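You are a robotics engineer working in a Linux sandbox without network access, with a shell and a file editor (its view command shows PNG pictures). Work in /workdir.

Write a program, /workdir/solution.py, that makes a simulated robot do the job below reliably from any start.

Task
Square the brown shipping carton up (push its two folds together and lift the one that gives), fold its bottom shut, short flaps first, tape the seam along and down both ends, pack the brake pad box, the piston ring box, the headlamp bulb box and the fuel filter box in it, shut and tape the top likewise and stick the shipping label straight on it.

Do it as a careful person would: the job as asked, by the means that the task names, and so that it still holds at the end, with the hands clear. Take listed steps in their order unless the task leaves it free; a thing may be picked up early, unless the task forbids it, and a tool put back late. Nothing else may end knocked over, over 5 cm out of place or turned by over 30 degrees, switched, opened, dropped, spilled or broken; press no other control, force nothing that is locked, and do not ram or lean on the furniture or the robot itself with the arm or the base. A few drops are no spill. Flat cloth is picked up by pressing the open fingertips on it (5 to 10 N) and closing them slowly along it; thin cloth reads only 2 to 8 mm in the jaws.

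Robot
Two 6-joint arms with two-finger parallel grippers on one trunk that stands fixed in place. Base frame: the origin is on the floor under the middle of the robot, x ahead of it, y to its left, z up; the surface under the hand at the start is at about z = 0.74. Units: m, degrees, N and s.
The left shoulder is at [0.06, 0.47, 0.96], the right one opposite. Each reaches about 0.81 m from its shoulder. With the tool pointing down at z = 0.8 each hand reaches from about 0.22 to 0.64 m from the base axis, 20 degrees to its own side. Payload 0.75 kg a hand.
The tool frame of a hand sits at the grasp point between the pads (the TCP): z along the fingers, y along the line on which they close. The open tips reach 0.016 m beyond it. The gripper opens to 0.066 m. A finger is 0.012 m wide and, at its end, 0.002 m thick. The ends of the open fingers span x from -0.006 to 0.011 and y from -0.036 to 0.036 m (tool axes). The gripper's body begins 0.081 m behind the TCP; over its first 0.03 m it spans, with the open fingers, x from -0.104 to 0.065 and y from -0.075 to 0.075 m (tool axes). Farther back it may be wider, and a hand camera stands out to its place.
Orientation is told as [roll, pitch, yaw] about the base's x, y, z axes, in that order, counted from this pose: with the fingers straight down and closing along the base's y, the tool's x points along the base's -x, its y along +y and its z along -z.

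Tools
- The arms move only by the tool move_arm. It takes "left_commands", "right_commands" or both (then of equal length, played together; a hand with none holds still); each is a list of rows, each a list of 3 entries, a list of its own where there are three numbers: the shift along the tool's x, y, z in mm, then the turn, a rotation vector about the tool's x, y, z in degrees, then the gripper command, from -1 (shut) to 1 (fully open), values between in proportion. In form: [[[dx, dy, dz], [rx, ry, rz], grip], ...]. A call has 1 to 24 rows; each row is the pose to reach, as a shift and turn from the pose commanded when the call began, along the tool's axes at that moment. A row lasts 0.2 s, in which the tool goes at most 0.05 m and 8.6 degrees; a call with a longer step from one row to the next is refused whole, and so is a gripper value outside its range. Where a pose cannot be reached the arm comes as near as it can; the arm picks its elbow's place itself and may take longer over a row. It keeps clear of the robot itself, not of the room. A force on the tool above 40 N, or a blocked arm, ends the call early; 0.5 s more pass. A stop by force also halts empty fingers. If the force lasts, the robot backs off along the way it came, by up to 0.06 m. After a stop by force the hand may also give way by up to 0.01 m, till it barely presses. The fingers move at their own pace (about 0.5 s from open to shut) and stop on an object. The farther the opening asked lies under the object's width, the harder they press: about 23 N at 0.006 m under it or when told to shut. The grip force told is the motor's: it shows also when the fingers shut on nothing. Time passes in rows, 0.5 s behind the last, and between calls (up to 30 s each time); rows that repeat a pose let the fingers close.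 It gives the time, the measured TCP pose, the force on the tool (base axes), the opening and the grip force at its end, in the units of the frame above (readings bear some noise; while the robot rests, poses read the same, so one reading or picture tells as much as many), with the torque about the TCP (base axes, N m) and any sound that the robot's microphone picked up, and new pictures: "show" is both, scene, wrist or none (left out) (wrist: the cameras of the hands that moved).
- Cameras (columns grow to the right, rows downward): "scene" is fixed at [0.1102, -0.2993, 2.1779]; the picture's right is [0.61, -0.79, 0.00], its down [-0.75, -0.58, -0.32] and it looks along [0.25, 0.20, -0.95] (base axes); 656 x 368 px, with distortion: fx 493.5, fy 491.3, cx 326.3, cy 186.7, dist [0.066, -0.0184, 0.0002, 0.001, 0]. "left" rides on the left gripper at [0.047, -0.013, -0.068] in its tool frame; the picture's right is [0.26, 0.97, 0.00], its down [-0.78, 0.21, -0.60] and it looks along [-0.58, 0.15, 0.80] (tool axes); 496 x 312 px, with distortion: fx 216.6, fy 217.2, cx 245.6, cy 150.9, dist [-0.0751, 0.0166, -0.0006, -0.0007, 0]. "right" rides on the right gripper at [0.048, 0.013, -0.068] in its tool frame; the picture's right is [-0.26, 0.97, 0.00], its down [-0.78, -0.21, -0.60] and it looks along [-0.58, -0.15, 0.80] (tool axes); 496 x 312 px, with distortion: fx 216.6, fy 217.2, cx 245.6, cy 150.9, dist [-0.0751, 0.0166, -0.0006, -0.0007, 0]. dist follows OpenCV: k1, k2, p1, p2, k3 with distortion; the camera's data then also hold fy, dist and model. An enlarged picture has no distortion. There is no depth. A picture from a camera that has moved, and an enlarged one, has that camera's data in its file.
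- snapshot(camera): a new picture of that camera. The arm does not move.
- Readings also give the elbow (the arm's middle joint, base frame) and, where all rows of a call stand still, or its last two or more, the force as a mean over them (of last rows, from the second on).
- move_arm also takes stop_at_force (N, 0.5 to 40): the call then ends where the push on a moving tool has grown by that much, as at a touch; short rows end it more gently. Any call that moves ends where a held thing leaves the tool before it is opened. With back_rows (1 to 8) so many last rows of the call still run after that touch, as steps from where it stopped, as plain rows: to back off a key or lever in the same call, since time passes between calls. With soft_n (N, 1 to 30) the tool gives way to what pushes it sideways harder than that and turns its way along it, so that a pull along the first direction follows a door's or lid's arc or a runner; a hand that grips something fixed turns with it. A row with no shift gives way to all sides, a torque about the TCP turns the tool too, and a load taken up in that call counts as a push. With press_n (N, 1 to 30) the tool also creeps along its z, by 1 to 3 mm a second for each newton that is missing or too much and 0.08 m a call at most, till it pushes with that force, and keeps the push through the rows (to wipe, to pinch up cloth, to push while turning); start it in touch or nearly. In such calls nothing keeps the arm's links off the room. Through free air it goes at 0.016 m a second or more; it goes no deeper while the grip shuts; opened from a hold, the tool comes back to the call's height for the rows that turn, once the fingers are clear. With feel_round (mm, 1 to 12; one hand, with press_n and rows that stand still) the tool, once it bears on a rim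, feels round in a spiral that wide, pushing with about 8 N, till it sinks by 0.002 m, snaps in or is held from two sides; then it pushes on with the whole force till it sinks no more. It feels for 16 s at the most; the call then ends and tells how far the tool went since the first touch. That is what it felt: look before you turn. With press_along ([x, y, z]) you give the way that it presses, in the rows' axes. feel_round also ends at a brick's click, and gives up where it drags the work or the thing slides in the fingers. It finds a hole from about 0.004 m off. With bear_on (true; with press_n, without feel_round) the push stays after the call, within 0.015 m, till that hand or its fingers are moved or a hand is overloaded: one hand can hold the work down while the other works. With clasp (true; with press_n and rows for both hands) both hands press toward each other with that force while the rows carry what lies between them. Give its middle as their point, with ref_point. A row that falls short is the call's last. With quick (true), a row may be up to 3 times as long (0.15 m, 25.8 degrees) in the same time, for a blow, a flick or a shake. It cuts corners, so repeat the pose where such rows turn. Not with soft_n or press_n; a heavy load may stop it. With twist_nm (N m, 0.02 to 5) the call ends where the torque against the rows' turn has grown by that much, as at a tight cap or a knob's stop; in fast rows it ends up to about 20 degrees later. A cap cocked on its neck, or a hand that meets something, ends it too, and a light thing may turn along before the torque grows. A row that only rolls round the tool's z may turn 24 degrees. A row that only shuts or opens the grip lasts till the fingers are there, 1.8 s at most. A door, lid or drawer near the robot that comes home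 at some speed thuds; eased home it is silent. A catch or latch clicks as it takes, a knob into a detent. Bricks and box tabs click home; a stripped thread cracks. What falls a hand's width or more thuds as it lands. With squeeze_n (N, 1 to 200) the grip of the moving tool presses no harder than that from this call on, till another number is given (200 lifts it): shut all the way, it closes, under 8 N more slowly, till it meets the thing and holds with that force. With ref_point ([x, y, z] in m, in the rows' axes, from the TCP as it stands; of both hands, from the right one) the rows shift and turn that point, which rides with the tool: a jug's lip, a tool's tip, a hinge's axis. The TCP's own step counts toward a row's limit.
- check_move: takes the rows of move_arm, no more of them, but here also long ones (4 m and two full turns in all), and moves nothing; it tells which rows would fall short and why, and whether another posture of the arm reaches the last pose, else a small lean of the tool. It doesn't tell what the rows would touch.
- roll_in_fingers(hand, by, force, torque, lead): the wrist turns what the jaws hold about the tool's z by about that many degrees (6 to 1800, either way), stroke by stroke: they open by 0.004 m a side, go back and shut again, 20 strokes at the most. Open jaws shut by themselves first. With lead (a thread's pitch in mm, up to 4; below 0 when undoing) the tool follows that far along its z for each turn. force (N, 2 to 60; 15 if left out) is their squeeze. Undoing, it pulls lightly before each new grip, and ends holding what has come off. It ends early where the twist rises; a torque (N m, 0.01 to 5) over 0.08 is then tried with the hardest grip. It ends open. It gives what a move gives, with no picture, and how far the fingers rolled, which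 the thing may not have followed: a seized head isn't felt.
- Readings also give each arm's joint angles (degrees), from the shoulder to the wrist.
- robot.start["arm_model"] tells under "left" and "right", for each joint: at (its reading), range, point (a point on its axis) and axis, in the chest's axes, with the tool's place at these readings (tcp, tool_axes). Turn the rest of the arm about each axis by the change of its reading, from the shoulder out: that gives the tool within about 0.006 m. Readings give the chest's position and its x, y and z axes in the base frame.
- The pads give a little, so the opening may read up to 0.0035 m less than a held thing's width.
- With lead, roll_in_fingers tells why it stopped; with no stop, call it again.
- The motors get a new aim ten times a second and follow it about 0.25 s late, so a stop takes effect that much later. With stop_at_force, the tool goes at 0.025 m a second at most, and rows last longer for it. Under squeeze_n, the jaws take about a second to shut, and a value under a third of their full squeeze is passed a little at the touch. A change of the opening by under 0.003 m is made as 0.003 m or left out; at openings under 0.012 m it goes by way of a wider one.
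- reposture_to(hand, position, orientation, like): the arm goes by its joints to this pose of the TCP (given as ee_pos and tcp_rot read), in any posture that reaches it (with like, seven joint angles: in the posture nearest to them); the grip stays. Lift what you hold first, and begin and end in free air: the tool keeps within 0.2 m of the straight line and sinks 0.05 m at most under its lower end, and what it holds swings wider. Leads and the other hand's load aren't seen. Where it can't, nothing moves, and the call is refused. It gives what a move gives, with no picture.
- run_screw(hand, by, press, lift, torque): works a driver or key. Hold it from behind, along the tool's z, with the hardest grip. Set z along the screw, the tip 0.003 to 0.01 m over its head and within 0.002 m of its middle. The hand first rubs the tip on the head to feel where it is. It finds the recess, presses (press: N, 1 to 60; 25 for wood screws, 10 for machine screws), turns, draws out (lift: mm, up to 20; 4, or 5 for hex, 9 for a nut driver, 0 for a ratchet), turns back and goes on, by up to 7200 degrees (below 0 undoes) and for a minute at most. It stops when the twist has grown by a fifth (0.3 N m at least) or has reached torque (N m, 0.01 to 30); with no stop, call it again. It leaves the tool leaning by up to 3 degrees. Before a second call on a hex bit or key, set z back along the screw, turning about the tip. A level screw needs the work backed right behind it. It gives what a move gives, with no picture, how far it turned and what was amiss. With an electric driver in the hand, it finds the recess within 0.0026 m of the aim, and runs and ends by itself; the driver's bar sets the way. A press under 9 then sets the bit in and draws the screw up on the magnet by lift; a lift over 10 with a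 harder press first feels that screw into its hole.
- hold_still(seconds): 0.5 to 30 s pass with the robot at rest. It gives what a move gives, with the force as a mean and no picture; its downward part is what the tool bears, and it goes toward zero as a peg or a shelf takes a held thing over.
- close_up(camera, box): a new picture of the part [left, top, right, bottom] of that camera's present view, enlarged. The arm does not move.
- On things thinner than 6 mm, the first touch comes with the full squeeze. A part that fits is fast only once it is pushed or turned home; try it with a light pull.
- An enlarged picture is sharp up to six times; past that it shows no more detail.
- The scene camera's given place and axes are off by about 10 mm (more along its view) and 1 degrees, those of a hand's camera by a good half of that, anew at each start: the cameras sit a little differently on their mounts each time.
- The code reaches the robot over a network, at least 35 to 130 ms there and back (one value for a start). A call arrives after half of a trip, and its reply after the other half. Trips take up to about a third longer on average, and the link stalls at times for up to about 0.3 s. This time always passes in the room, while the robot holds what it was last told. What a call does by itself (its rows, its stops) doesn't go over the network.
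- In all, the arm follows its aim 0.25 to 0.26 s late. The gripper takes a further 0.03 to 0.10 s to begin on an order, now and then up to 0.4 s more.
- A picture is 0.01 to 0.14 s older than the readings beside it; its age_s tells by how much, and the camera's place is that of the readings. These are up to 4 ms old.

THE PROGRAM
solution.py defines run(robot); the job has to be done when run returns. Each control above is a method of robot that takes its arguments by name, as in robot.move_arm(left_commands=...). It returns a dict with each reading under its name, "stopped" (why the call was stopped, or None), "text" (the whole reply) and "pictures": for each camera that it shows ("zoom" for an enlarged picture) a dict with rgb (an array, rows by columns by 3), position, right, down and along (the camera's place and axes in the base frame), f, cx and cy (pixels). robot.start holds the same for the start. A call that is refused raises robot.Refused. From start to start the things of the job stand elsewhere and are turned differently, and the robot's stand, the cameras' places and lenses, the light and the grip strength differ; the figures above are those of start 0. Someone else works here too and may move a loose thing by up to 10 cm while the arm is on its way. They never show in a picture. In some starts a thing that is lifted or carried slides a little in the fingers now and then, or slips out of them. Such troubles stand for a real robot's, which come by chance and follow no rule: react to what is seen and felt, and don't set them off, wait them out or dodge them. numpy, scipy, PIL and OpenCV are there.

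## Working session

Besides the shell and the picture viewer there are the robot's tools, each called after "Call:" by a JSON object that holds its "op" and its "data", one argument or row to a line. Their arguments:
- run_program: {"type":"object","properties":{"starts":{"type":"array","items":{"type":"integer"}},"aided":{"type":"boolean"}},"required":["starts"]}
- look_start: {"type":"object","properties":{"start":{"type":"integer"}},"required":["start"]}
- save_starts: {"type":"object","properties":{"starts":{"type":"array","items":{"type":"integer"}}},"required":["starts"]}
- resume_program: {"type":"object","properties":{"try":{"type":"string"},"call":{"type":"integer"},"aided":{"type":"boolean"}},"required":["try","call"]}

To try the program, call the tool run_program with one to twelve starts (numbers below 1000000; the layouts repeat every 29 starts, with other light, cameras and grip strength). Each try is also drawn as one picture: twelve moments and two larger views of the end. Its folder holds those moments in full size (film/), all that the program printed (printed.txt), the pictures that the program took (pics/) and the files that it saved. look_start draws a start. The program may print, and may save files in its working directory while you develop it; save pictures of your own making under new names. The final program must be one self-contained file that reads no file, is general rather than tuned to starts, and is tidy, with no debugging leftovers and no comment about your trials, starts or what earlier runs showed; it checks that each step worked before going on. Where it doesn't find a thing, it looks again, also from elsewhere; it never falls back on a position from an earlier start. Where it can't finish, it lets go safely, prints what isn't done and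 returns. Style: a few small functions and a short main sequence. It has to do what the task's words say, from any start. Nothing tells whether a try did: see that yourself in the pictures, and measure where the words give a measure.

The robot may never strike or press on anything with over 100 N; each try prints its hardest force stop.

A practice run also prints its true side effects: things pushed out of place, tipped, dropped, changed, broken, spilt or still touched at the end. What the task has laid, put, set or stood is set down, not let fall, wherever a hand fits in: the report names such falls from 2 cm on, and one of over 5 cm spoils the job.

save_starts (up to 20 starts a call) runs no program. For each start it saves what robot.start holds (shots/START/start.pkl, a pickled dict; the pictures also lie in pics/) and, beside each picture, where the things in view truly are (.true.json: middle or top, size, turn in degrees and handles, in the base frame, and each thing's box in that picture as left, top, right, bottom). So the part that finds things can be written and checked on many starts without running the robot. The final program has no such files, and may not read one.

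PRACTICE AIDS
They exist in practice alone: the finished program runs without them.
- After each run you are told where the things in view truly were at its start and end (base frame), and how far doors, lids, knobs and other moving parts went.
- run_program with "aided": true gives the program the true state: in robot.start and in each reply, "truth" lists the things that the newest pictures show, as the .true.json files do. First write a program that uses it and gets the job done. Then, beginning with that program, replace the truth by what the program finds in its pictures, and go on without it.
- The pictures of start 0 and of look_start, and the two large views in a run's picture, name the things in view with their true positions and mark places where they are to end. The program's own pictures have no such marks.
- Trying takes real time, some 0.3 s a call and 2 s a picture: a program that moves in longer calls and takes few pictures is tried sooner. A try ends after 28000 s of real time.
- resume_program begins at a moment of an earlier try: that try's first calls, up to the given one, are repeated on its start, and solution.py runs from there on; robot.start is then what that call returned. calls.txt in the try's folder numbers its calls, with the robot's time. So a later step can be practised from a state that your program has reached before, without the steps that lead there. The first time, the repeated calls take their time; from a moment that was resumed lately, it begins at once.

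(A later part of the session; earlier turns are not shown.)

```bash
cd /workdir && ls && wc -l src/*.py && cat src/core.py
```

```text
__pycache__
b.py
br.py
cal1.py
ctx.py
dry.py
dry2.py
dryhooks.py
e1.py
e10.py
e11.py
e12.py
e13.py
e14.py
e15.py
e16.py
e17.py
e18.py
e19.py
e2.py
e20.py
e21.py
e3.py
e4.py
e5.py
e6.py
e7.py
e8.py
e9.py
ev1.py
ev1.sh
ev2.py
fix.py
id1.py
id2.py
id3.py
k1.py
k2.py
k3.py
k4.py
k5.py
k6.py
lay.py
lg.sh
lib.py
mk.sh
mont.py
pics
rect.py
rooms.py
runs
sheet.py
shots
solution.py
src
src_c8
src_c9
start0
v
x1.py
x10.py
x11.py
x12.py
x13.py
x1t.py
x2.py
x3.py
x4.py
x5.py
x6.py
x7.py
x8.py
x9.py
  387 src/core.py
  175 src/dev.py
  644 src/job.py
  196 src/see.py
   71 src/things.py
 1473 total
"""Squares up a shipping carton, tapes its bottom, packs it, tapes its top and labels it.

Lengths are in metres, angles in degrees and poses are 4 x 4 matrices in the base frame.
A hand's pose is that of the point between its fingertips.
"""
import re
from contextlib import suppress
from dataclasses import dataclass, replace
from functools import cached_property
from itertools import cycle, groupby, product

import cv2
import numpy as np
from numpy.linalg import inv, norm
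from scipy.optimize import least_squares
from scipy.spatial import KDTree
from scipy.spatial.transform import Rotation

X, Y, Z = np.eye(3)
LEFT, RIGHT = 'left', 'right'
SIDE = {LEFT: 1, RIGHT: -1}
SHUT, OPEN = -1.0, 1.0
TABLE = 0.74
DOWN = np.diag([-1.0, 1.0, -1.0])


class Trouble(Exception):
    """A step did not go as it should."""


# ---------------------------------------------------------------- geometry

def vec(*values):
    return np.array(values, float)


def unit(v):
    return v / norm(v)


def heading(az):
    return vec(np.cos(np.radians(az)), np.sin(np.radians(az)), 0)


def azimuth(v):
    return np.degrees(np.arctan2(v[1], v[0]))


def wrapped(angle, period=360):
    return (angle + period / 2) % period - period / 2


def turn(axis, angle):
    return cv2.Rodrigues(unit(axis) * np.radians(angle))[0]


def turn_vector(rotation):
    return Rotation.from_matrix(rotation).as_rotvec(degrees=True)


def lean(az, tilt, roll=0):
    """Fingers `tilt` off straight down toward `az`; with no roll they close level, camera below."""
    return turn(Z, az) @ turn(Y, -tilt) @ DOWN @ turn(Z, roll)


def pose(point, rotation=np.eye(3)):
    frame = np.eye(4)
    frame[:3, :3], frame[:3, 3] = rotation, point
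    return frame


def at(frame, points):
    return np.asarray(points, float) @ frame[:3, :3].T + frame[:3, 3]


def shifted(frame, shift):
    return pose(frame[:3, 3] + shift, frame[:3, :3])


def backed(frame, distance):
    return shifted(frame, -distance * frame[:3, 2])


def turned(frame, pivot, axis, angle):
    return pose(pivot, turn(axis, angle)) @ shifted(frame, -pivot)


def blend(a, b, share):
    rotation = cv2.Rodrigues(np.radians(turn_vector(a[:3, :3].T @ b[:3, :3])) * share)[0]
    return pose(a[:3, 3] + share * (b[:3, 3] - a[:3, 3]), a[:3, :3] @ rotation)


def apart(a, b):
    return norm(a[:3, 3] - b[:3, 3]), norm(turn_vector(a[:3, :3].T @ b[:3, :3]))


def sweep(first, last, step=10):
    return np.linspace(first, last, int(abs(last - first) / step) + 2)


def box_distance(points, frame, half):
    beyond = np.abs(at(inv(frame), points)) - half
    return norm(np.maximum(beyond, 0), axis=-1) + np.minimum(beyond.max(-1), 0)


# ---------------------------------------------------------------- the arms

SHOULDER = {hand: vec(0.06, 0.47 * side, 0.96) for hand, side in SIDE.items()}
UPPER_ARM, FOREARM, HAND, TIP, REACH = vec(0.06, 0, 0.3), 0.3, 0.216, 0.016, 0.59
LOWEST, HIGHEST = vec(-175, -104, 2, -175, -105, -175), vec(175, 70, 178, 175, 126, 175)
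STIFFNESS = vec(80, 210, 210, 25, 80, 8)  # N m per radian
SAG, MOST_GIVE = 0.006, 0.062
HAND_BALLS = np.array([(0, y, z, r) for y, z, r in ((0, -0.16, 0.04), (0, -0.216, 0.04))]
                      + [(0, s * y, z, r) for s in (-1, 1) for y, z, r in
                         ((0.03, -0.008, 0.008), (0.03, -0.055, 0.02), (0.055, -0.118, 0.028))]
                      + [(-0.08, 0, -0.115, 0.028), (0.04, 0, -0.115, 0.028)])


def joint_frames(hand, joints):
    """Each joint's axis and a point on it, and the hand's pose."""
    roll = -SIDE[hand] * Z
    point, rotation, axes, points = SHOULDER[hand], np.eye(3), [], []
    links = (0 * Z, UPPER_ARM, FOREARM * Z, 0 * Z, 0 * Z, HAND * Z)
    for angle, axis, link in zip(joints, (roll, Y, Y, roll, Y, roll), links):
        axes.append(rotation @ axis)
        points.append(point)
        rotation = rotation @ turn(axis, angle)
        point = point + rotation @ link
    return np.array(axes), np.array(points), pose(point, rotation)


def arm_balls(hand, joints):
    """Centres and radii of balls that fill the arm."""
    _, points, frame = joint_frames(hand, joints)
    links = np.vstack([np.linspace(points[k], points[k + 1], 6) for k in (1, 2)])
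    return np.vstack([links, at(frame, HAND_BALLS[:, :3])]), np.r_[[0.045] * len(links), HAND_BALLS[:, 3]]


def postures(hand, frame):
    """Both sets of joint angles that give this pose."""
    side, upper = SIDE[hand], norm(UPPER_ARM)
    wrist = frame[:3, 3] - HAND * frame[:3, 2] - SHOULDER[hand]
    span = min(norm(wrist), upper + FOREARM - 1e-6)
    rise = np.arctan2(norm(wrist[:2]), wrist[2]) - np.arccos((upper ** 2 + span ** 2 - FOREARM ** 2) / (2 * upper * span))
    bend = np.arccos((span ** 2 - upper ** 2 - FOREARM ** 2) / (2 * upper * FOREARM))
    crank = np.arctan2(UPPER_ARM[0], UPPER_ARM[2])
    arm = vec(-side * azimuth(wrist), np.degrees(rise - crank), np.degrees(bend + crank))
    rest = (turn(Z, azimuth(wrist)) @ turn(Y, arm[1] + arm[2])).T @ frame[:3, :3]
    first, last = -side * azimuth(rest[:, 2]), -side * azimuth(rest[2] * vec(-1, 1, 1))
    pitch = np.degrees(np.arccos(np.clip(rest[2, 2], -1, 1)))
    return np.r_[arm, first, pitch, last], np.r_[arm, wrapped(first + 180), -pitch, wrapped(last + 180)]


def following(hand, frame, joints):
    """The posture for this pose that a smooth move from these joint angles ends in."""
    return joints + min((wrapped(other - joints) for other in postures(hand, frame)), key=norm)


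def joint_room(hand, path, joints):
    """How far the joints stay from their limits along a path begun in this posture."""
    room = np.inf
    for a, b in zip(path[:1] + path, path):
        for share in np.linspace(0, 1, int(apart(a, b)[1] / 15) + 2)[1:]:
            joints = following(hand, blend(a, b, share), joints)
            room = min(room, *(joints - LOWEST), *(HIGHEST - joints))
    return room


def stretch(hand, frame):
    return norm(backed(frame, HAND)[:3, 3] - SHOULDER[hand])


def seconds_for(hand, a, b, speed, spin, laden):
    """A nearly straight arm has to bend slowly, or the friction of its elbow reads as a blow."""
    spans = stretch(hand, a), stretch(hand, b)
    bending = np.interp(max(spans) + 0.035 * laden, (0.53, 0.57, 0.59, 0.62), (0.25, 0.06, 0.025, 0.015))
    return max(*np.divide(apart(a, b), (speed, spin)), np.ptp(spans) / bending)


def within_reach(hand, frame, tool=(0, 0, 0)):
    """The pose, leant toward the shoulder about the fingertips or a tool as far as the arm's length and swing call for."""
    pivot = at(frame, tool)
    axis, best, least = np.cross(SHOULDER[hand] - pivot, pivot - backed(frame, HAND)[:3, 3]), frame, np.inf
    for angle in range(60):
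        leant = turned(frame, pivot, axis, angle)
        excess = 1000 * max(stretch(hand, leant) - REACH, 0) + max(postures(hand, leant)[0][1] + 4 - HIGHEST[1], 0)
        if excess >= least:
            break
        best, least = leant, excess
    return best


def raised(joints, angle):
    """The posture lifted at the shoulder, but not so far that the wrist comes over it."""
    wrist = turn(Y, joints[1]) @ (UPPER_ARM + turn(Y, joints[2]) @ Z * FOREARM)
    return joints - vec(0, np.clip(np.degrees(np.arctan2(wrist[0], wrist[2])) - 25, 0, angle), 0, 0, 0, 0)


def between(route):
    """Postures a few degrees apart along a way through these."""
    return route[:1] + [joints for a, b in zip(route, route[1:])
                        for joints in np.linspace(a, b, int(np.ceil(np.abs(b - a).max() / 6)) + 1)[1:]]


def opened(width):
    """The gripper command for this opening."""
    return min(OPEN, width / 0.033 - 1)


class Arms:
    """Moves the hands along paths of poses and keeps track of what they were told."""

    def __init__(self, robot):
        self.robot, self.reading, self.heard, self.row = robot, robot.start, '', 0
        self.grips = {hand: OPEN for hand in SIDE}
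        self.aim = {hand: self.pose(hand) for hand in SIDE}
        self.lag = {hand: SAG * Z for hand in SIDE}
        self.tool = {hand: 0 * Z for hand in SIDE}  # the point of each hand that is steered and that pushes
        self.obstacles = {}

    def pose(self, hand):
        rotation = Rotation.from_euler('xyz', self.reading[hand + '_tcp_rot'], degrees=True).as_matrix()
        return backed(pose(self.reading[hand + '_ee_pos'], rotation @ DOWN), -TIP)

    def joints(self, hand):
        return np.delete(self.reading[hand + '_joint angles'], 2).astype(float)

    def opening(self, hand):
        return self.reading[hand + '_finger_gap']

    def goal(self, hand):
        return shifted(self.aim[hand], -self.lag[hand])

    def error(self, hand, goal):
        return at(goal, self.tool[hand]) - at(self.pose(hand), self.tool[hand])

    def call(self, name, hands, **arguments):
        self.reading = getattr(self.robot, name)(**arguments)
        self.heard += ' '.join(line for line in self.reading['text'].splitlines() if line.startswith('heard'))
        if self.reading['stopped']:
            self.aim.update({hand: self.pose(hand) for hand in hands})
            raise Trouble(self.reading['stopped'])

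    def play(self, rows, **options):
        """Sends one pose for each row and hand."""
        for self.row in range(0, len(next(iter(rows.values()))), 24):
            commands = {}
            for hand, frames in rows.items():
                start, frames = inv(backed(self.aim[hand], TIP)), frames[self.row:self.row + 24]
                steps = [start @ backed(frame, TIP) for frame in frames]
                commands[hand + '_commands'] = [
                    [(1000 * step[:3, 3]).tolist(), turn_vector(step[:3, :3]).tolist(), self.grips[hand]] for step in steps]
                self.aim[hand] = frames[-1]
            self.call('move_arm', rows, **commands, **options)

    def follow(self, paths, speed, spin, slowness=1):
        """The joints' friction can pass for a blow, so a path that was stopped is taken up once more, slowly."""
        rows = {hand: [self.aim[hand]] for hand in paths}
        for step in zip(*paths.values()):
            legs = {hand: (rows[hand][-1], frame) for hand, frame in zip(paths, step)}
            seconds = slowness * max(seconds_for(hand, *leg, speed, spin, self.tool[hand].any()) for hand, leg in legs.items())
            count = max(1, int(np.ceil(seconds / 0.2)))
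            for hand, leg in legs.items():
                rows[hand] += [blend(*leg, (row + 1) / count) for row in range(count)]
        try:
            self.play({hand: frames[1:] for hand, frames in rows.items()})
        except Trouble as trouble:
            stop = re.search(r'row (\d+).*force', str(trouble))
            if slowness > 1 or not stop:
                raise
            self.follow({hand: frames[self.row + int(stop[1]):] for hand, frames in rows.items()}, speed, spin, 3)

    def move(self, paths, speed=0.15, spin=35):
        """Follows a pose or a list of poses for each hand named; two lists go in step."""
        self.follow({hand: [within_reach(hand, shifted(frame, self.lag[hand]), self.tool[hand])
                            for frame in np.reshape(path, (-1, 4, 4))] for hand, path in paths.items()}, speed, spin)

    def relax(self, hands=SIDE):
        self.lag.update({hand: SAG * Z for hand in hands})

    def shift(self, shifts, speed=0.15):
        """Moves from where the hands are, whatever they were pressing toward."""
        self.relax(shifts)
        self.move({hand: [self.pose(hand), shifted(self.pose(hand), shift)] for hand, shift in shifts.items()}, speed)

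    def reach(self, paths, speed=0.12, tolerance=0.002):
        """Moves through free air and then makes up for the sag and friction of the joints."""
        self.move(paths, speed)
        goals = {hand: self.goal(hand) for hand in paths}
        for hand in paths:
            if norm(self.error(hand, self.aim[hand])) > 0.04:  # rows are relative, and the robot has lost their origin
                self.reposture(hand, following(hand, self.aim[hand], self.joints(hand)))
        for _ in range(3):
            errors = {hand: self.error(hand, goal) for hand, goal in goals.items()}
            errors = {hand: error for hand, error in errors.items() if norm(error) > tolerance}
            if not errors:
                break
            for hand, error in errors.items():
                self.lag[hand] = np.clip(self.lag[hand] + 0.8 * error, (-0.015, -0.015, -0.001), (0.015, 0.015, 0.025))
            self.move({hand: goals[hand] for hand in errors})

    def track(self, frames, pushes=None, firm=True):
        """Moves on under load and makes up in the next move for what the hands fell short by, except into something firm."""
        pushes = pushes or {hand: 0 * Z for hand in frames}
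        self.move({hand: self.pushing(hand, frame, pushes[hand]) for hand, frame in frames.items()}, 0.08, 25)
        for hand, frame in frames.items():
            error, way = self.error(hand, frame), firm * pushes[hand] / (norm(pushes[hand]) + 1e-9)
            self.lag[hand] = np.clip(self.lag[hand] + 0.6 * (error - error @ way * way), -0.035, 0.035)

    def touch(self, frames):
        """Sets fingertips down on what lies at these poses and gives the heights at which they came to rest."""
        for hand in frames:
            self.lag[hand][2] = SAG
        self.move({hand: self.pushing(hand, frame, -7 * Z) for hand, frame in frames.items()}, 0.03)
        return {hand: self.pose(hand)[2, 3] for hand in frames}

    def wait(self, seconds):
        self.play({hand: [self.aim[hand]] * round(seconds / 0.2) for hand in SIDE})

    def withdraw(self):
        """Draws both hands back from whatever they were at, and up."""
        self.relax()
        for hand in SIDE:
            frame = self.pose(hand)
            rise = np.clip(TABLE + 0.33 - frame[2, 3], 0, 0.12)
            eased = shifted(frame, 0.05 * rise * Z)
            with suppress(Trouble):
                self.move({hand: [eased, backed(eased, rise / 2), shifted(backed(eased, rise / 2), rise * Z)]}, 0.08)

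    def pushing(self, hand, frame, force):
        """The pose to aim for so that the soft joints push with this force at `frame`."""
        frame = within_reach(hand, frame, self.tool[hand])
        axes, points, _ = joint_frames(hand, following(hand, frame, self.joints(hand)))
        levers = np.cross(axes, frame[:3, 3] - points)
        give = np.cross(axes, at(frame, self.tool[hand]) - points) @ force / STIFFNESS
        give *= min(1, MOST_GIVE / (norm(give @ levers) + 1e-9))
        return pose(frame[:3, 3] + give @ levers, cv2.Rodrigues(give @ axes)[0] @ frame[:3, :3])

    def grip(self, grips, rows=3, **options):
        self.grips.update({hand: float(grip) for hand, grip in grips.items()})
        self.play({hand: [self.aim[hand]] * rows for hand in grips}, **options)

    def clearance(self, hand, route):
        """The least room between the arm and its surroundings on a way through these postures."""
        centres, radii = (np.concatenate(part) for part in zip(*(arm_balls(hand, joints) for joints in between(route))))
        other = LEFT if hand == RIGHT else RIGHT
        others, other_radii = arm_balls(other, self.joints(other))
        room = [box_distance(centres, *box) for box in self.obstacles.values()]
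        room.append((norm(centres[:, None] - others, axis=-1) - other_radii).min(1))
        return (np.min(room, axis=0) - radii).min()

    def reposture(self, hand, joints):
        frame = joint_frames(hand, joints)[2]
        angles = Rotation.from_matrix(frame[:3, :3] @ DOWN).as_euler('xyz', degrees=True)
        try:
            self.call('reposture_to', [hand], hand=hand, position=backed(frame, TIP)[:3, 3].tolist(),
                      orientation=angles.tolist(), like=np.insert(joints, 2, 0).tolist())
        except self.robot.Refused as refusal:
            raise Trouble(str(refusal))
        self.aim[hand] = frame

    def swing(self, hand, goal):
        """Goes by the joints to a posture, lifting the arm over what lies between."""
        start = self.joints(hand)
        if np.allclose(start, goal):
            return
        enough = min(0.04, self.clearance(hand, [start]), self.clearance(hand, [goal])) - 0.004
        best, room = None, -np.inf
        for up, down in sorted(product((0, 12, 25, 40, 60), repeat=2), key=sum):
            route = [start, raised(start, up), raised(goal, down), goal]
            if room < enough and (found := self.clearance(hand, route)) > room:
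                best, room = route, found
        self.relax([hand])
        # Rows cannot steer the wrist where it is straight, so that part is left to the joints.
        for straight, part in groupby(between(best)[1:], key=lambda joints: abs(joints[4]) < 15):
            part = list(part)
            if straight:
                for joints in part[::-6][::-1]:
                    self.reposture(hand, joints)
            else:
                self.move({hand: [joint_frames(hand, joints)[2] for joints in part]}, 0.24, 42)

    def travel(self, hand, *path):
        """Goes to the start of a path, in the posture from which all of it can be followed."""
        path = [within_reach(hand, frame) for frame in path]
        self.swing(hand, max(postures(hand, path[0]), key=lambda joints: min(joint_room(hand, path, joints), 12)
                             - 0.01 * norm(joints - self.joints(hand))))
```

```bash
cd /workdir && cat src/things.py && cat src/see.py
```

```text
# ---------------------------------------------------------------- the things

NEAR, FAR, RIGHT_FLAP, LEFT_FLAP = range(4)
LONG_FLAPS = {LEFT: LEFT_FLAP, RIGHT: RIGHT_FLAP}
FLAP, FACE, FLOOR = 0.086, 0.053, -0.045
FLAT = 2  # the angle between the walls of the carton as it comes
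BOARD = TABLE + 0.009
BRAKE, RING, BULB, FILTER = 'brake pad box', 'piston ring box', 'headlamp bulb box', 'fuel filter box'
GOODS = {BRAKE: vec(0.085, 0.052, 0.03), RING: vec(0.075, 0.055, 0.022),
         BULB: vec(0.078, 0.04, 0.04), FILTER: vec(0.088, 0.038, 0.038)}
LABEL = vec(0.114, 0.076)
# The gun's frame lies in its roller, with x from the handle to the roller and z up when it lies on its side.
GUN_HANDLE = vec(-0.234, 0.035, 0)
GUN_GRIP = pose(vec(-0.184, 0.035, -0.018), lean(0, 10, 180))
GUN_HELD = pose(vec(-0.191, 0.042, -0.018), lean(0, 44, 180))  # lifted, it swings until the handle rests on the hand


@dataclass(frozen=True)
class Carton:
    """The carton, with the end that is worked on up or, when it lies, toward the robot."""
    x: float
    y: float
    az: float
    shear: float = 90
    lying: bool = False
    based: bool = False  # whether the other end is shut
    flaps: tuple = (0, 0, 0, 0)

    @property
    def level(self):
        """The frame in its middle with x along the seam and z up."""
        height = 0.004 + 0.085 * np.sin(np.radians(self.shear)) if self.lying else FACE if self.based else 0.137
        return pose(vec(self.x, self.y, TABLE + height), turn(Z, self.az))

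    @property
    def frame(self):
        """The frame in its middle with x along the seam and z toward the end that is worked on."""
        return self.level @ pose(0 * Z, turn(X, -90 * self.lying))

    @property
    def shut(self):
        return min(self.flaps[2:]) > 78

    @property
    def half_length(self):
        return 0.124 + 0.085 * abs(np.cos(np.radians(self.shear)))

    def point(self, along, across, up):
        return at(self.level, (along, across, up))

    def hinge(self, flap):
        """The frame in the middle of a flap's hinge, with x out of the carton and y along the hinge."""
        side = 1 if flap in (FAR, LEFT_FLAP) else -1
        if flap in (NEAR, FAR):
            middle, out = vec(0.12 * side, 0, 0.047), self.shear - 90 * side
        else:
            middle, out = 0.085 * side * heading(self.shear) + 0.051 * Z, 90 * side
        return self.frame @ pose(middle + 0.002 * heading(out), turn(Z, out))

    def on_flap(self, flap, angle, radius, off=0.0):
        """A point this far from a flap's hinge and `off` its outer face, were it folded by this angle."""
        return at(self.hinge(flap), turn(Y, -angle) @ vec(off, 0, radius))

    def bounds(self):
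        skew, spread = np.radians(self.shear), FLAP * np.sin(np.radians(max(0, -min(self.flaps))))
        top = FACE + (0 if min(self.flaps) > 85 else FLAP)
        bottom = FACE + (0 if self.based else FLAP)
        return (backed(self.frame, (bottom - top) / 2),
                vec(self.half_length, 0.004 + 0.085 * np.sin(skew) + spread, (top + bottom) / 2))


def panel(frame, xs, ys):
    """The corners of a rectangle in a frame's xy plane."""
    return at(frame, [(xs[i], ys[j], 0) for i, j in ((0, 0), (1, 0), (1, 1), (0, 1))])


def sheet(frame, size):
    return [panel(frame, size[0] * vec(-0.5, 0.5), size[1] * vec(-0.5, 0.5))]


def block(frame, size):
    return [sheet(frame @ pose(side * size[k] / 2 * axis, np.roll(np.eye(3), -k - 1, 1)), np.roll(size, -k - 1))[0]
            for k, axis in enumerate((X, Y, Z)) for side in (-1, 1)]


def circle(frame, centre, radius):
    """Slivers along a circle in a frame's xy plane."""
    return [panel(frame @ pose(centre, turn(Z, az)), (radius, radius + 1e-4), radius * vec(-0.2, 0.2)) for az in np.arange(0, 360, 22.5)]


def carton_faces(carton, eye):
    """The walls and flaps, each on the side of the card that faces the eye."""
    faces = []
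    for flap in (FAR, RIGHT_FLAP) if carton.shear == FLAT else range(4):
        half, depth = (0.085, 0.094) if flap in (NEAR, FAR) else (0.12, 0.102)
        wall = carton.hinge(flap) @ pose(0 * Z, turn(Y, -90))
        parts = [(wall, (-depth, 0), half), (wall @ pose(0 * Z, turn(Y, -carton.flaps[flap])), (0, FLAP), half - 0.003),
                 (wall, (-depth - FLAP, -depth), half - 0.003)]
        for frame, xs, width in parts[:3 - carton.based]:
            faces.append(panel(backed(frame, 0.002 * np.sign(frame[:3, 2] @ (frame[:3, 3] - eye))), xs, (-width, width)))
    return faces


def gun_faces(frame):
    roll = [face for up, radius in ((0.028, 0.054), (0.028, 0.037), (-0.022, 0.054)) for face in circle(frame, vec(-0.104, 0.061, up), radius)]
    return block(frame @ pose((-0.229, 0.035, 0)), vec(0.125, 0.02, 0.032)) + roll


# ---------------------------------------------------------------- seeing

SCENE = 'scene'
DIRECTIONS, BLURS = 12, (1, 2.5, 6, 15)
FINE, MEDIUM, COARSE = range(3)
LEAST, RIPPLE, CROWD, RIDGE = (0.04, 0.02, 0.0), 1.5, 1, 2


def in_sight(eye, points, faces):
    """Which points no face hides."""
    origins, sides, rays = faces[:, 0] - eye, faces[:, (1, 3)] - faces[:, :1], points - eye
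    normals = np.cross(sides[:, 0], sides[:, 1])
    shares = (origins * normals).sum(1) / (rays @ normals.T + 1e-15)
    hidden = (1 - shares) * norm(rays, axis=1, keepdims=True) > 0.0035
    for side in sides.swapaxes(0, 1):
        hidden &= np.abs((shares * (rays @ side.T) - (origins * side).sum(1)) / (side ** 2).sum(1) - 0.5) < 0.5
    return ~hidden.any(1)


class View:
    """A picture, freed of distortion, and the place of its camera. A shape is a function from values to faces."""

    def __init__(self, picture, frame):
        self.focal, self.centre = vec(picture['f'], picture.get('fy', picture['f'])), vec(picture['cx'], picture['cy'])
        lens = np.vstack([np.c_[np.diag(self.focal), self.centre], Z])
        self.rgb = cv2.undistort(picture['rgb'], lens, picture.get('dist', np.zeros(5))).astype(np.float32)
        self.frame, self.eye, self.covered = frame, frame[:3, 3], np.zeros(self.rgb.shape[:2], np.uint8)

    def pixels(self, points):
        local = at(inv(self.frame), points)
        return local[..., :2] / np.maximum(local[..., 2:], 0.01) * self.focal + self.centre

    def on_level(self, pixel, height):
        """Where the ray through a pixel meets a level plane."""
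        ray = self.frame[:3, :3] @ np.append((pixel - self.centre) / self.focal, 1)
        return self.eye + ray * (height - self.eye[2]) / ray[2]

    def shows(self, points):
        return self.sample(1 - self.covered, self.pixels(points)) > 0

    @staticmethod
    def sample(image, pixels):
        return cv2.remap(image, np.float32(pixels).reshape(1, -1, 2), None, cv2.INTER_NEAREST)[0]

    @cached_property
    def colour(self):
        """Brightness, red against green and green against blue, as logarithms so that shade changes only the first."""
        red, green, blue = cv2.split(np.log(cv2.GaussianBlur(self.rgb, (0, 0), 0.8) + 12))
        return cv2.merge([green, red - green, green - blue])

    @cached_property
    def edges(self):
        """For each blur and direction, how much more edge there is at a pixel than around it: a step, a crease or a row of flutes."""
        def slope(image, x, y):
            return cv2.filter2D(image, -1, (x * np.outer((1, 2, 1), (-1, 0, 1)) + y * np.outer((-1, 0, 1), (1, 2, 1))) / 8)

        colour, spots, maps = self.colour * np.float32((1, 2, 2)), np.dstack(np.meshgrid(*[np.arange(-8.0, 9)] * 2)), []
        for x, y, _ in (heading(180 * k / DIRECTIONS) for k in range(DIRECTIONS)):
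            line, ripple = np.exp(-(spots @ (x, y)) ** 2 - (spots ** 2).sum(2) / 32), slope(colour[..., 0], y, -x)
            step, mean, size = (cv2.filter2D(image, -1, line / line.sum()) for image in (slope(colour, x, y), ripple, np.abs(ripple)))
            edge = np.hypot(norm(step, axis=2), RIDGE * slope(step[..., 0], x, y)) + RIPPLE * (size - np.abs(mean))
            edge /= cv2.GaussianBlur(edge, (0, 0), 3) + 2 * np.median(edge)
            blurred = [cv2.GaussianBlur(edge, (0, 0), blur) for blur in BLURS]
            maps.append([np.pad((1 - self.covered) * (fine - coarse - least), 1)
                         for fine, coarse, least in zip(blurred, blurred[1:], LEAST)])
        return np.ascontiguousarray(np.swapaxes(maps, 0, 1))

    def outline(self, faces):
        """Points every few pixels on the edges in sight, as mixtures of the corners, with their directions and weights."""
        corners = np.reshape(faces, (-1, 3))
        first = np.arange(len(corners))
        last = first + np.where(first % 4 == 3, -3, 1)
        ways = self.pixels(corners[last]) - self.pixels(corners[first])
        counts = np.minimum(norm(ways, axis=1) / 6, 50).round().astype(int)
        edges = np.repeat(first, counts)
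        shares = ((np.arange(len(edges)) - (counts.cumsum() - counts)[edges] + 0.5) / counts[edges])[:, None]
        mix = np.eye(len(corners))[edges] * (1 - shares) + np.eye(len(corners))[last[edges]] * shares
        directions = np.round((azimuth(ways.T) + 90) * DIRECTIONS / 180).astype(int)[edges] % DIRECTIONS
        seen = in_sight(self.eye, mix @ corners, np.array(faces))
        pixels = self.pixels(mix[seen] @ corners)
        return mix[seen], directions[seen], 1 / KDTree(pixels).query_ball_point(pixels, 4.5, return_length=True) ** CROWD

    def scorer(self, shape, values, units, level):
        """A function that tells how well the shape's edges show after steps from these values, taken as linear in them."""
        mix, directions, weights = self.outline(shape(values))
        here, *moved = (self.pixels(mix @ np.reshape(shape(values + step / 10), (-1, 3))) for step in (0, *units))
        slopes, (_, height, width) = np.reshape([10 * (pixels - here) for pixels in moved], (len(units), here.size)), self.edges[level].shape

        def score(steps):
            pixels = np.clip(here + (steps @ slopes).reshape(len(steps), -1, 2) + 1.5, 0, (width - 1, height - 1)).astype(int)
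            return self.edges[level].take((directions * height + pixels[..., 1]) * width + pixels[..., 0]) @ weights

        return score

    def support(self, faces):
        return self.scorer(lambda _: faces, 0, [], FINE)(np.zeros((1, 0)))[0]

    def improve(self, shape, values, spread, level, cost=lambda values: 0, count=200):
        """A random search that narrows in on better values."""
        score, random = self.scorer(shape, values, np.diag(spread), level), np.random.default_rng(0)
        best, cloud = 0 * spread, np.eye(len(spread))
        for _ in range(5):
            steps = np.vstack([best, best + random.normal(size=(count, len(cloud))) @ cloud])
            elite = steps[np.argsort(cost(values + steps * spread) - score(steps))[:count // 10]]
            best, cloud = elite[0], (elite - elite.mean(0)) / np.sqrt(len(elite) / 1.5)
        return values + best * spread

    def refine(self, shape, values, spread, **options):
        for level, share in ((MEDIUM, 1), (MEDIUM, 0.5), (FINE, 0.3), (FINE, 0.15)):
            values = self.improve(shape, values, share * vec(*spread), level, **options)
        return values

    def search(self, shape, guesses, reach, spread, cost=lambda values: 0):
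        """The best values within reach of any of these guesses, which begin with x and y."""
        step, units = 5 * norm(self.eye - (*guesses[0][:2], TABLE)) / self.focal[0], np.eye(len(spread))[:2]
        grid, found = np.array(list(product(*(np.arange(-size, size, step) for size in reach)))), []
        for values in guesses:
            scores = self.scorer(shape, values, units * step, COARSE)(grid / step)
            for _ in range(3):
                found.append((scores.max(), values + grid[scores.argmax()] @ units))
                scores[norm(grid - grid[scores.argmax()], axis=1) < 3 * step] = -np.inf
        starts = [guesses[0]] + [values for _, values in sorted(found, key=lambda entry: -entry[0])[:6]]
        fits = [self.refine(shape, values, spread, cost=cost) for values in starts]
        return max(fits, key=lambda values: self.support(shape(values)) - cost(values))

    def find(self, faces, height, guess, reach, turns):
        """The frame of a thing that lies level at this height, and the picture's support for it."""
        def frame(values):
            return pose((*values[:2], height), turn(Z, values[2]))

        model = np.array(faces(np.eye(4)))
        best = frame(self.search(lambda values: at(frame(values), model), guess + np.outer(turns, Z), reach, (0.008, 0.008, 4)))
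        return best, self.support(at(best, model))

    def carton(self, guess, loose=()):
        """The carton of this kind that fits best, and how well; the loose flaps may stand anyhow."""
        def state(values):
            return replace(guess, x=values[0], y=values[1], az=values[2], shear=values[3], flaps=tuple(values[4:]))

        def shape(values):
            return carton_faces(state(values), self.eye)

        def cost(values):
            return np.abs(values - first) @ vec(20, 20, 0.05, 0.03, *(0.04 if flap in loose else 0.25 for flap in range(4)))

        def merit(values):
            return self.support(shape(values)) - cost(values)

        first, steps = vec(guess.x, guess.y, guess.az, guess.shear, *guess.flaps), np.eye(8)
        spread = vec(0.006, 0.006, 3, *[5 * (guess.shear != FLAT)] * 5)
        skews = (0,) if guess.based or guess.shut or guess.shear == FLAT else (0, -12, 12)
        guesses = [first + az * steps[2] + skew * steps[3] for az in (0, -7, 7, -14, 14, -21, 21) for skew in skews]
        best = self.search(shape, guesses, (0.11, 0.11), spread, cost)
        for flap in loose:
            best = max([best] + [best + (angle - best[4 + flap]) * steps[4 + flap] for angle in range(-48, 106, 3)], key=merit)
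        best = self.refine(shape, best, spread / 2, cost=cost)
        return state(best), merit(best)
```

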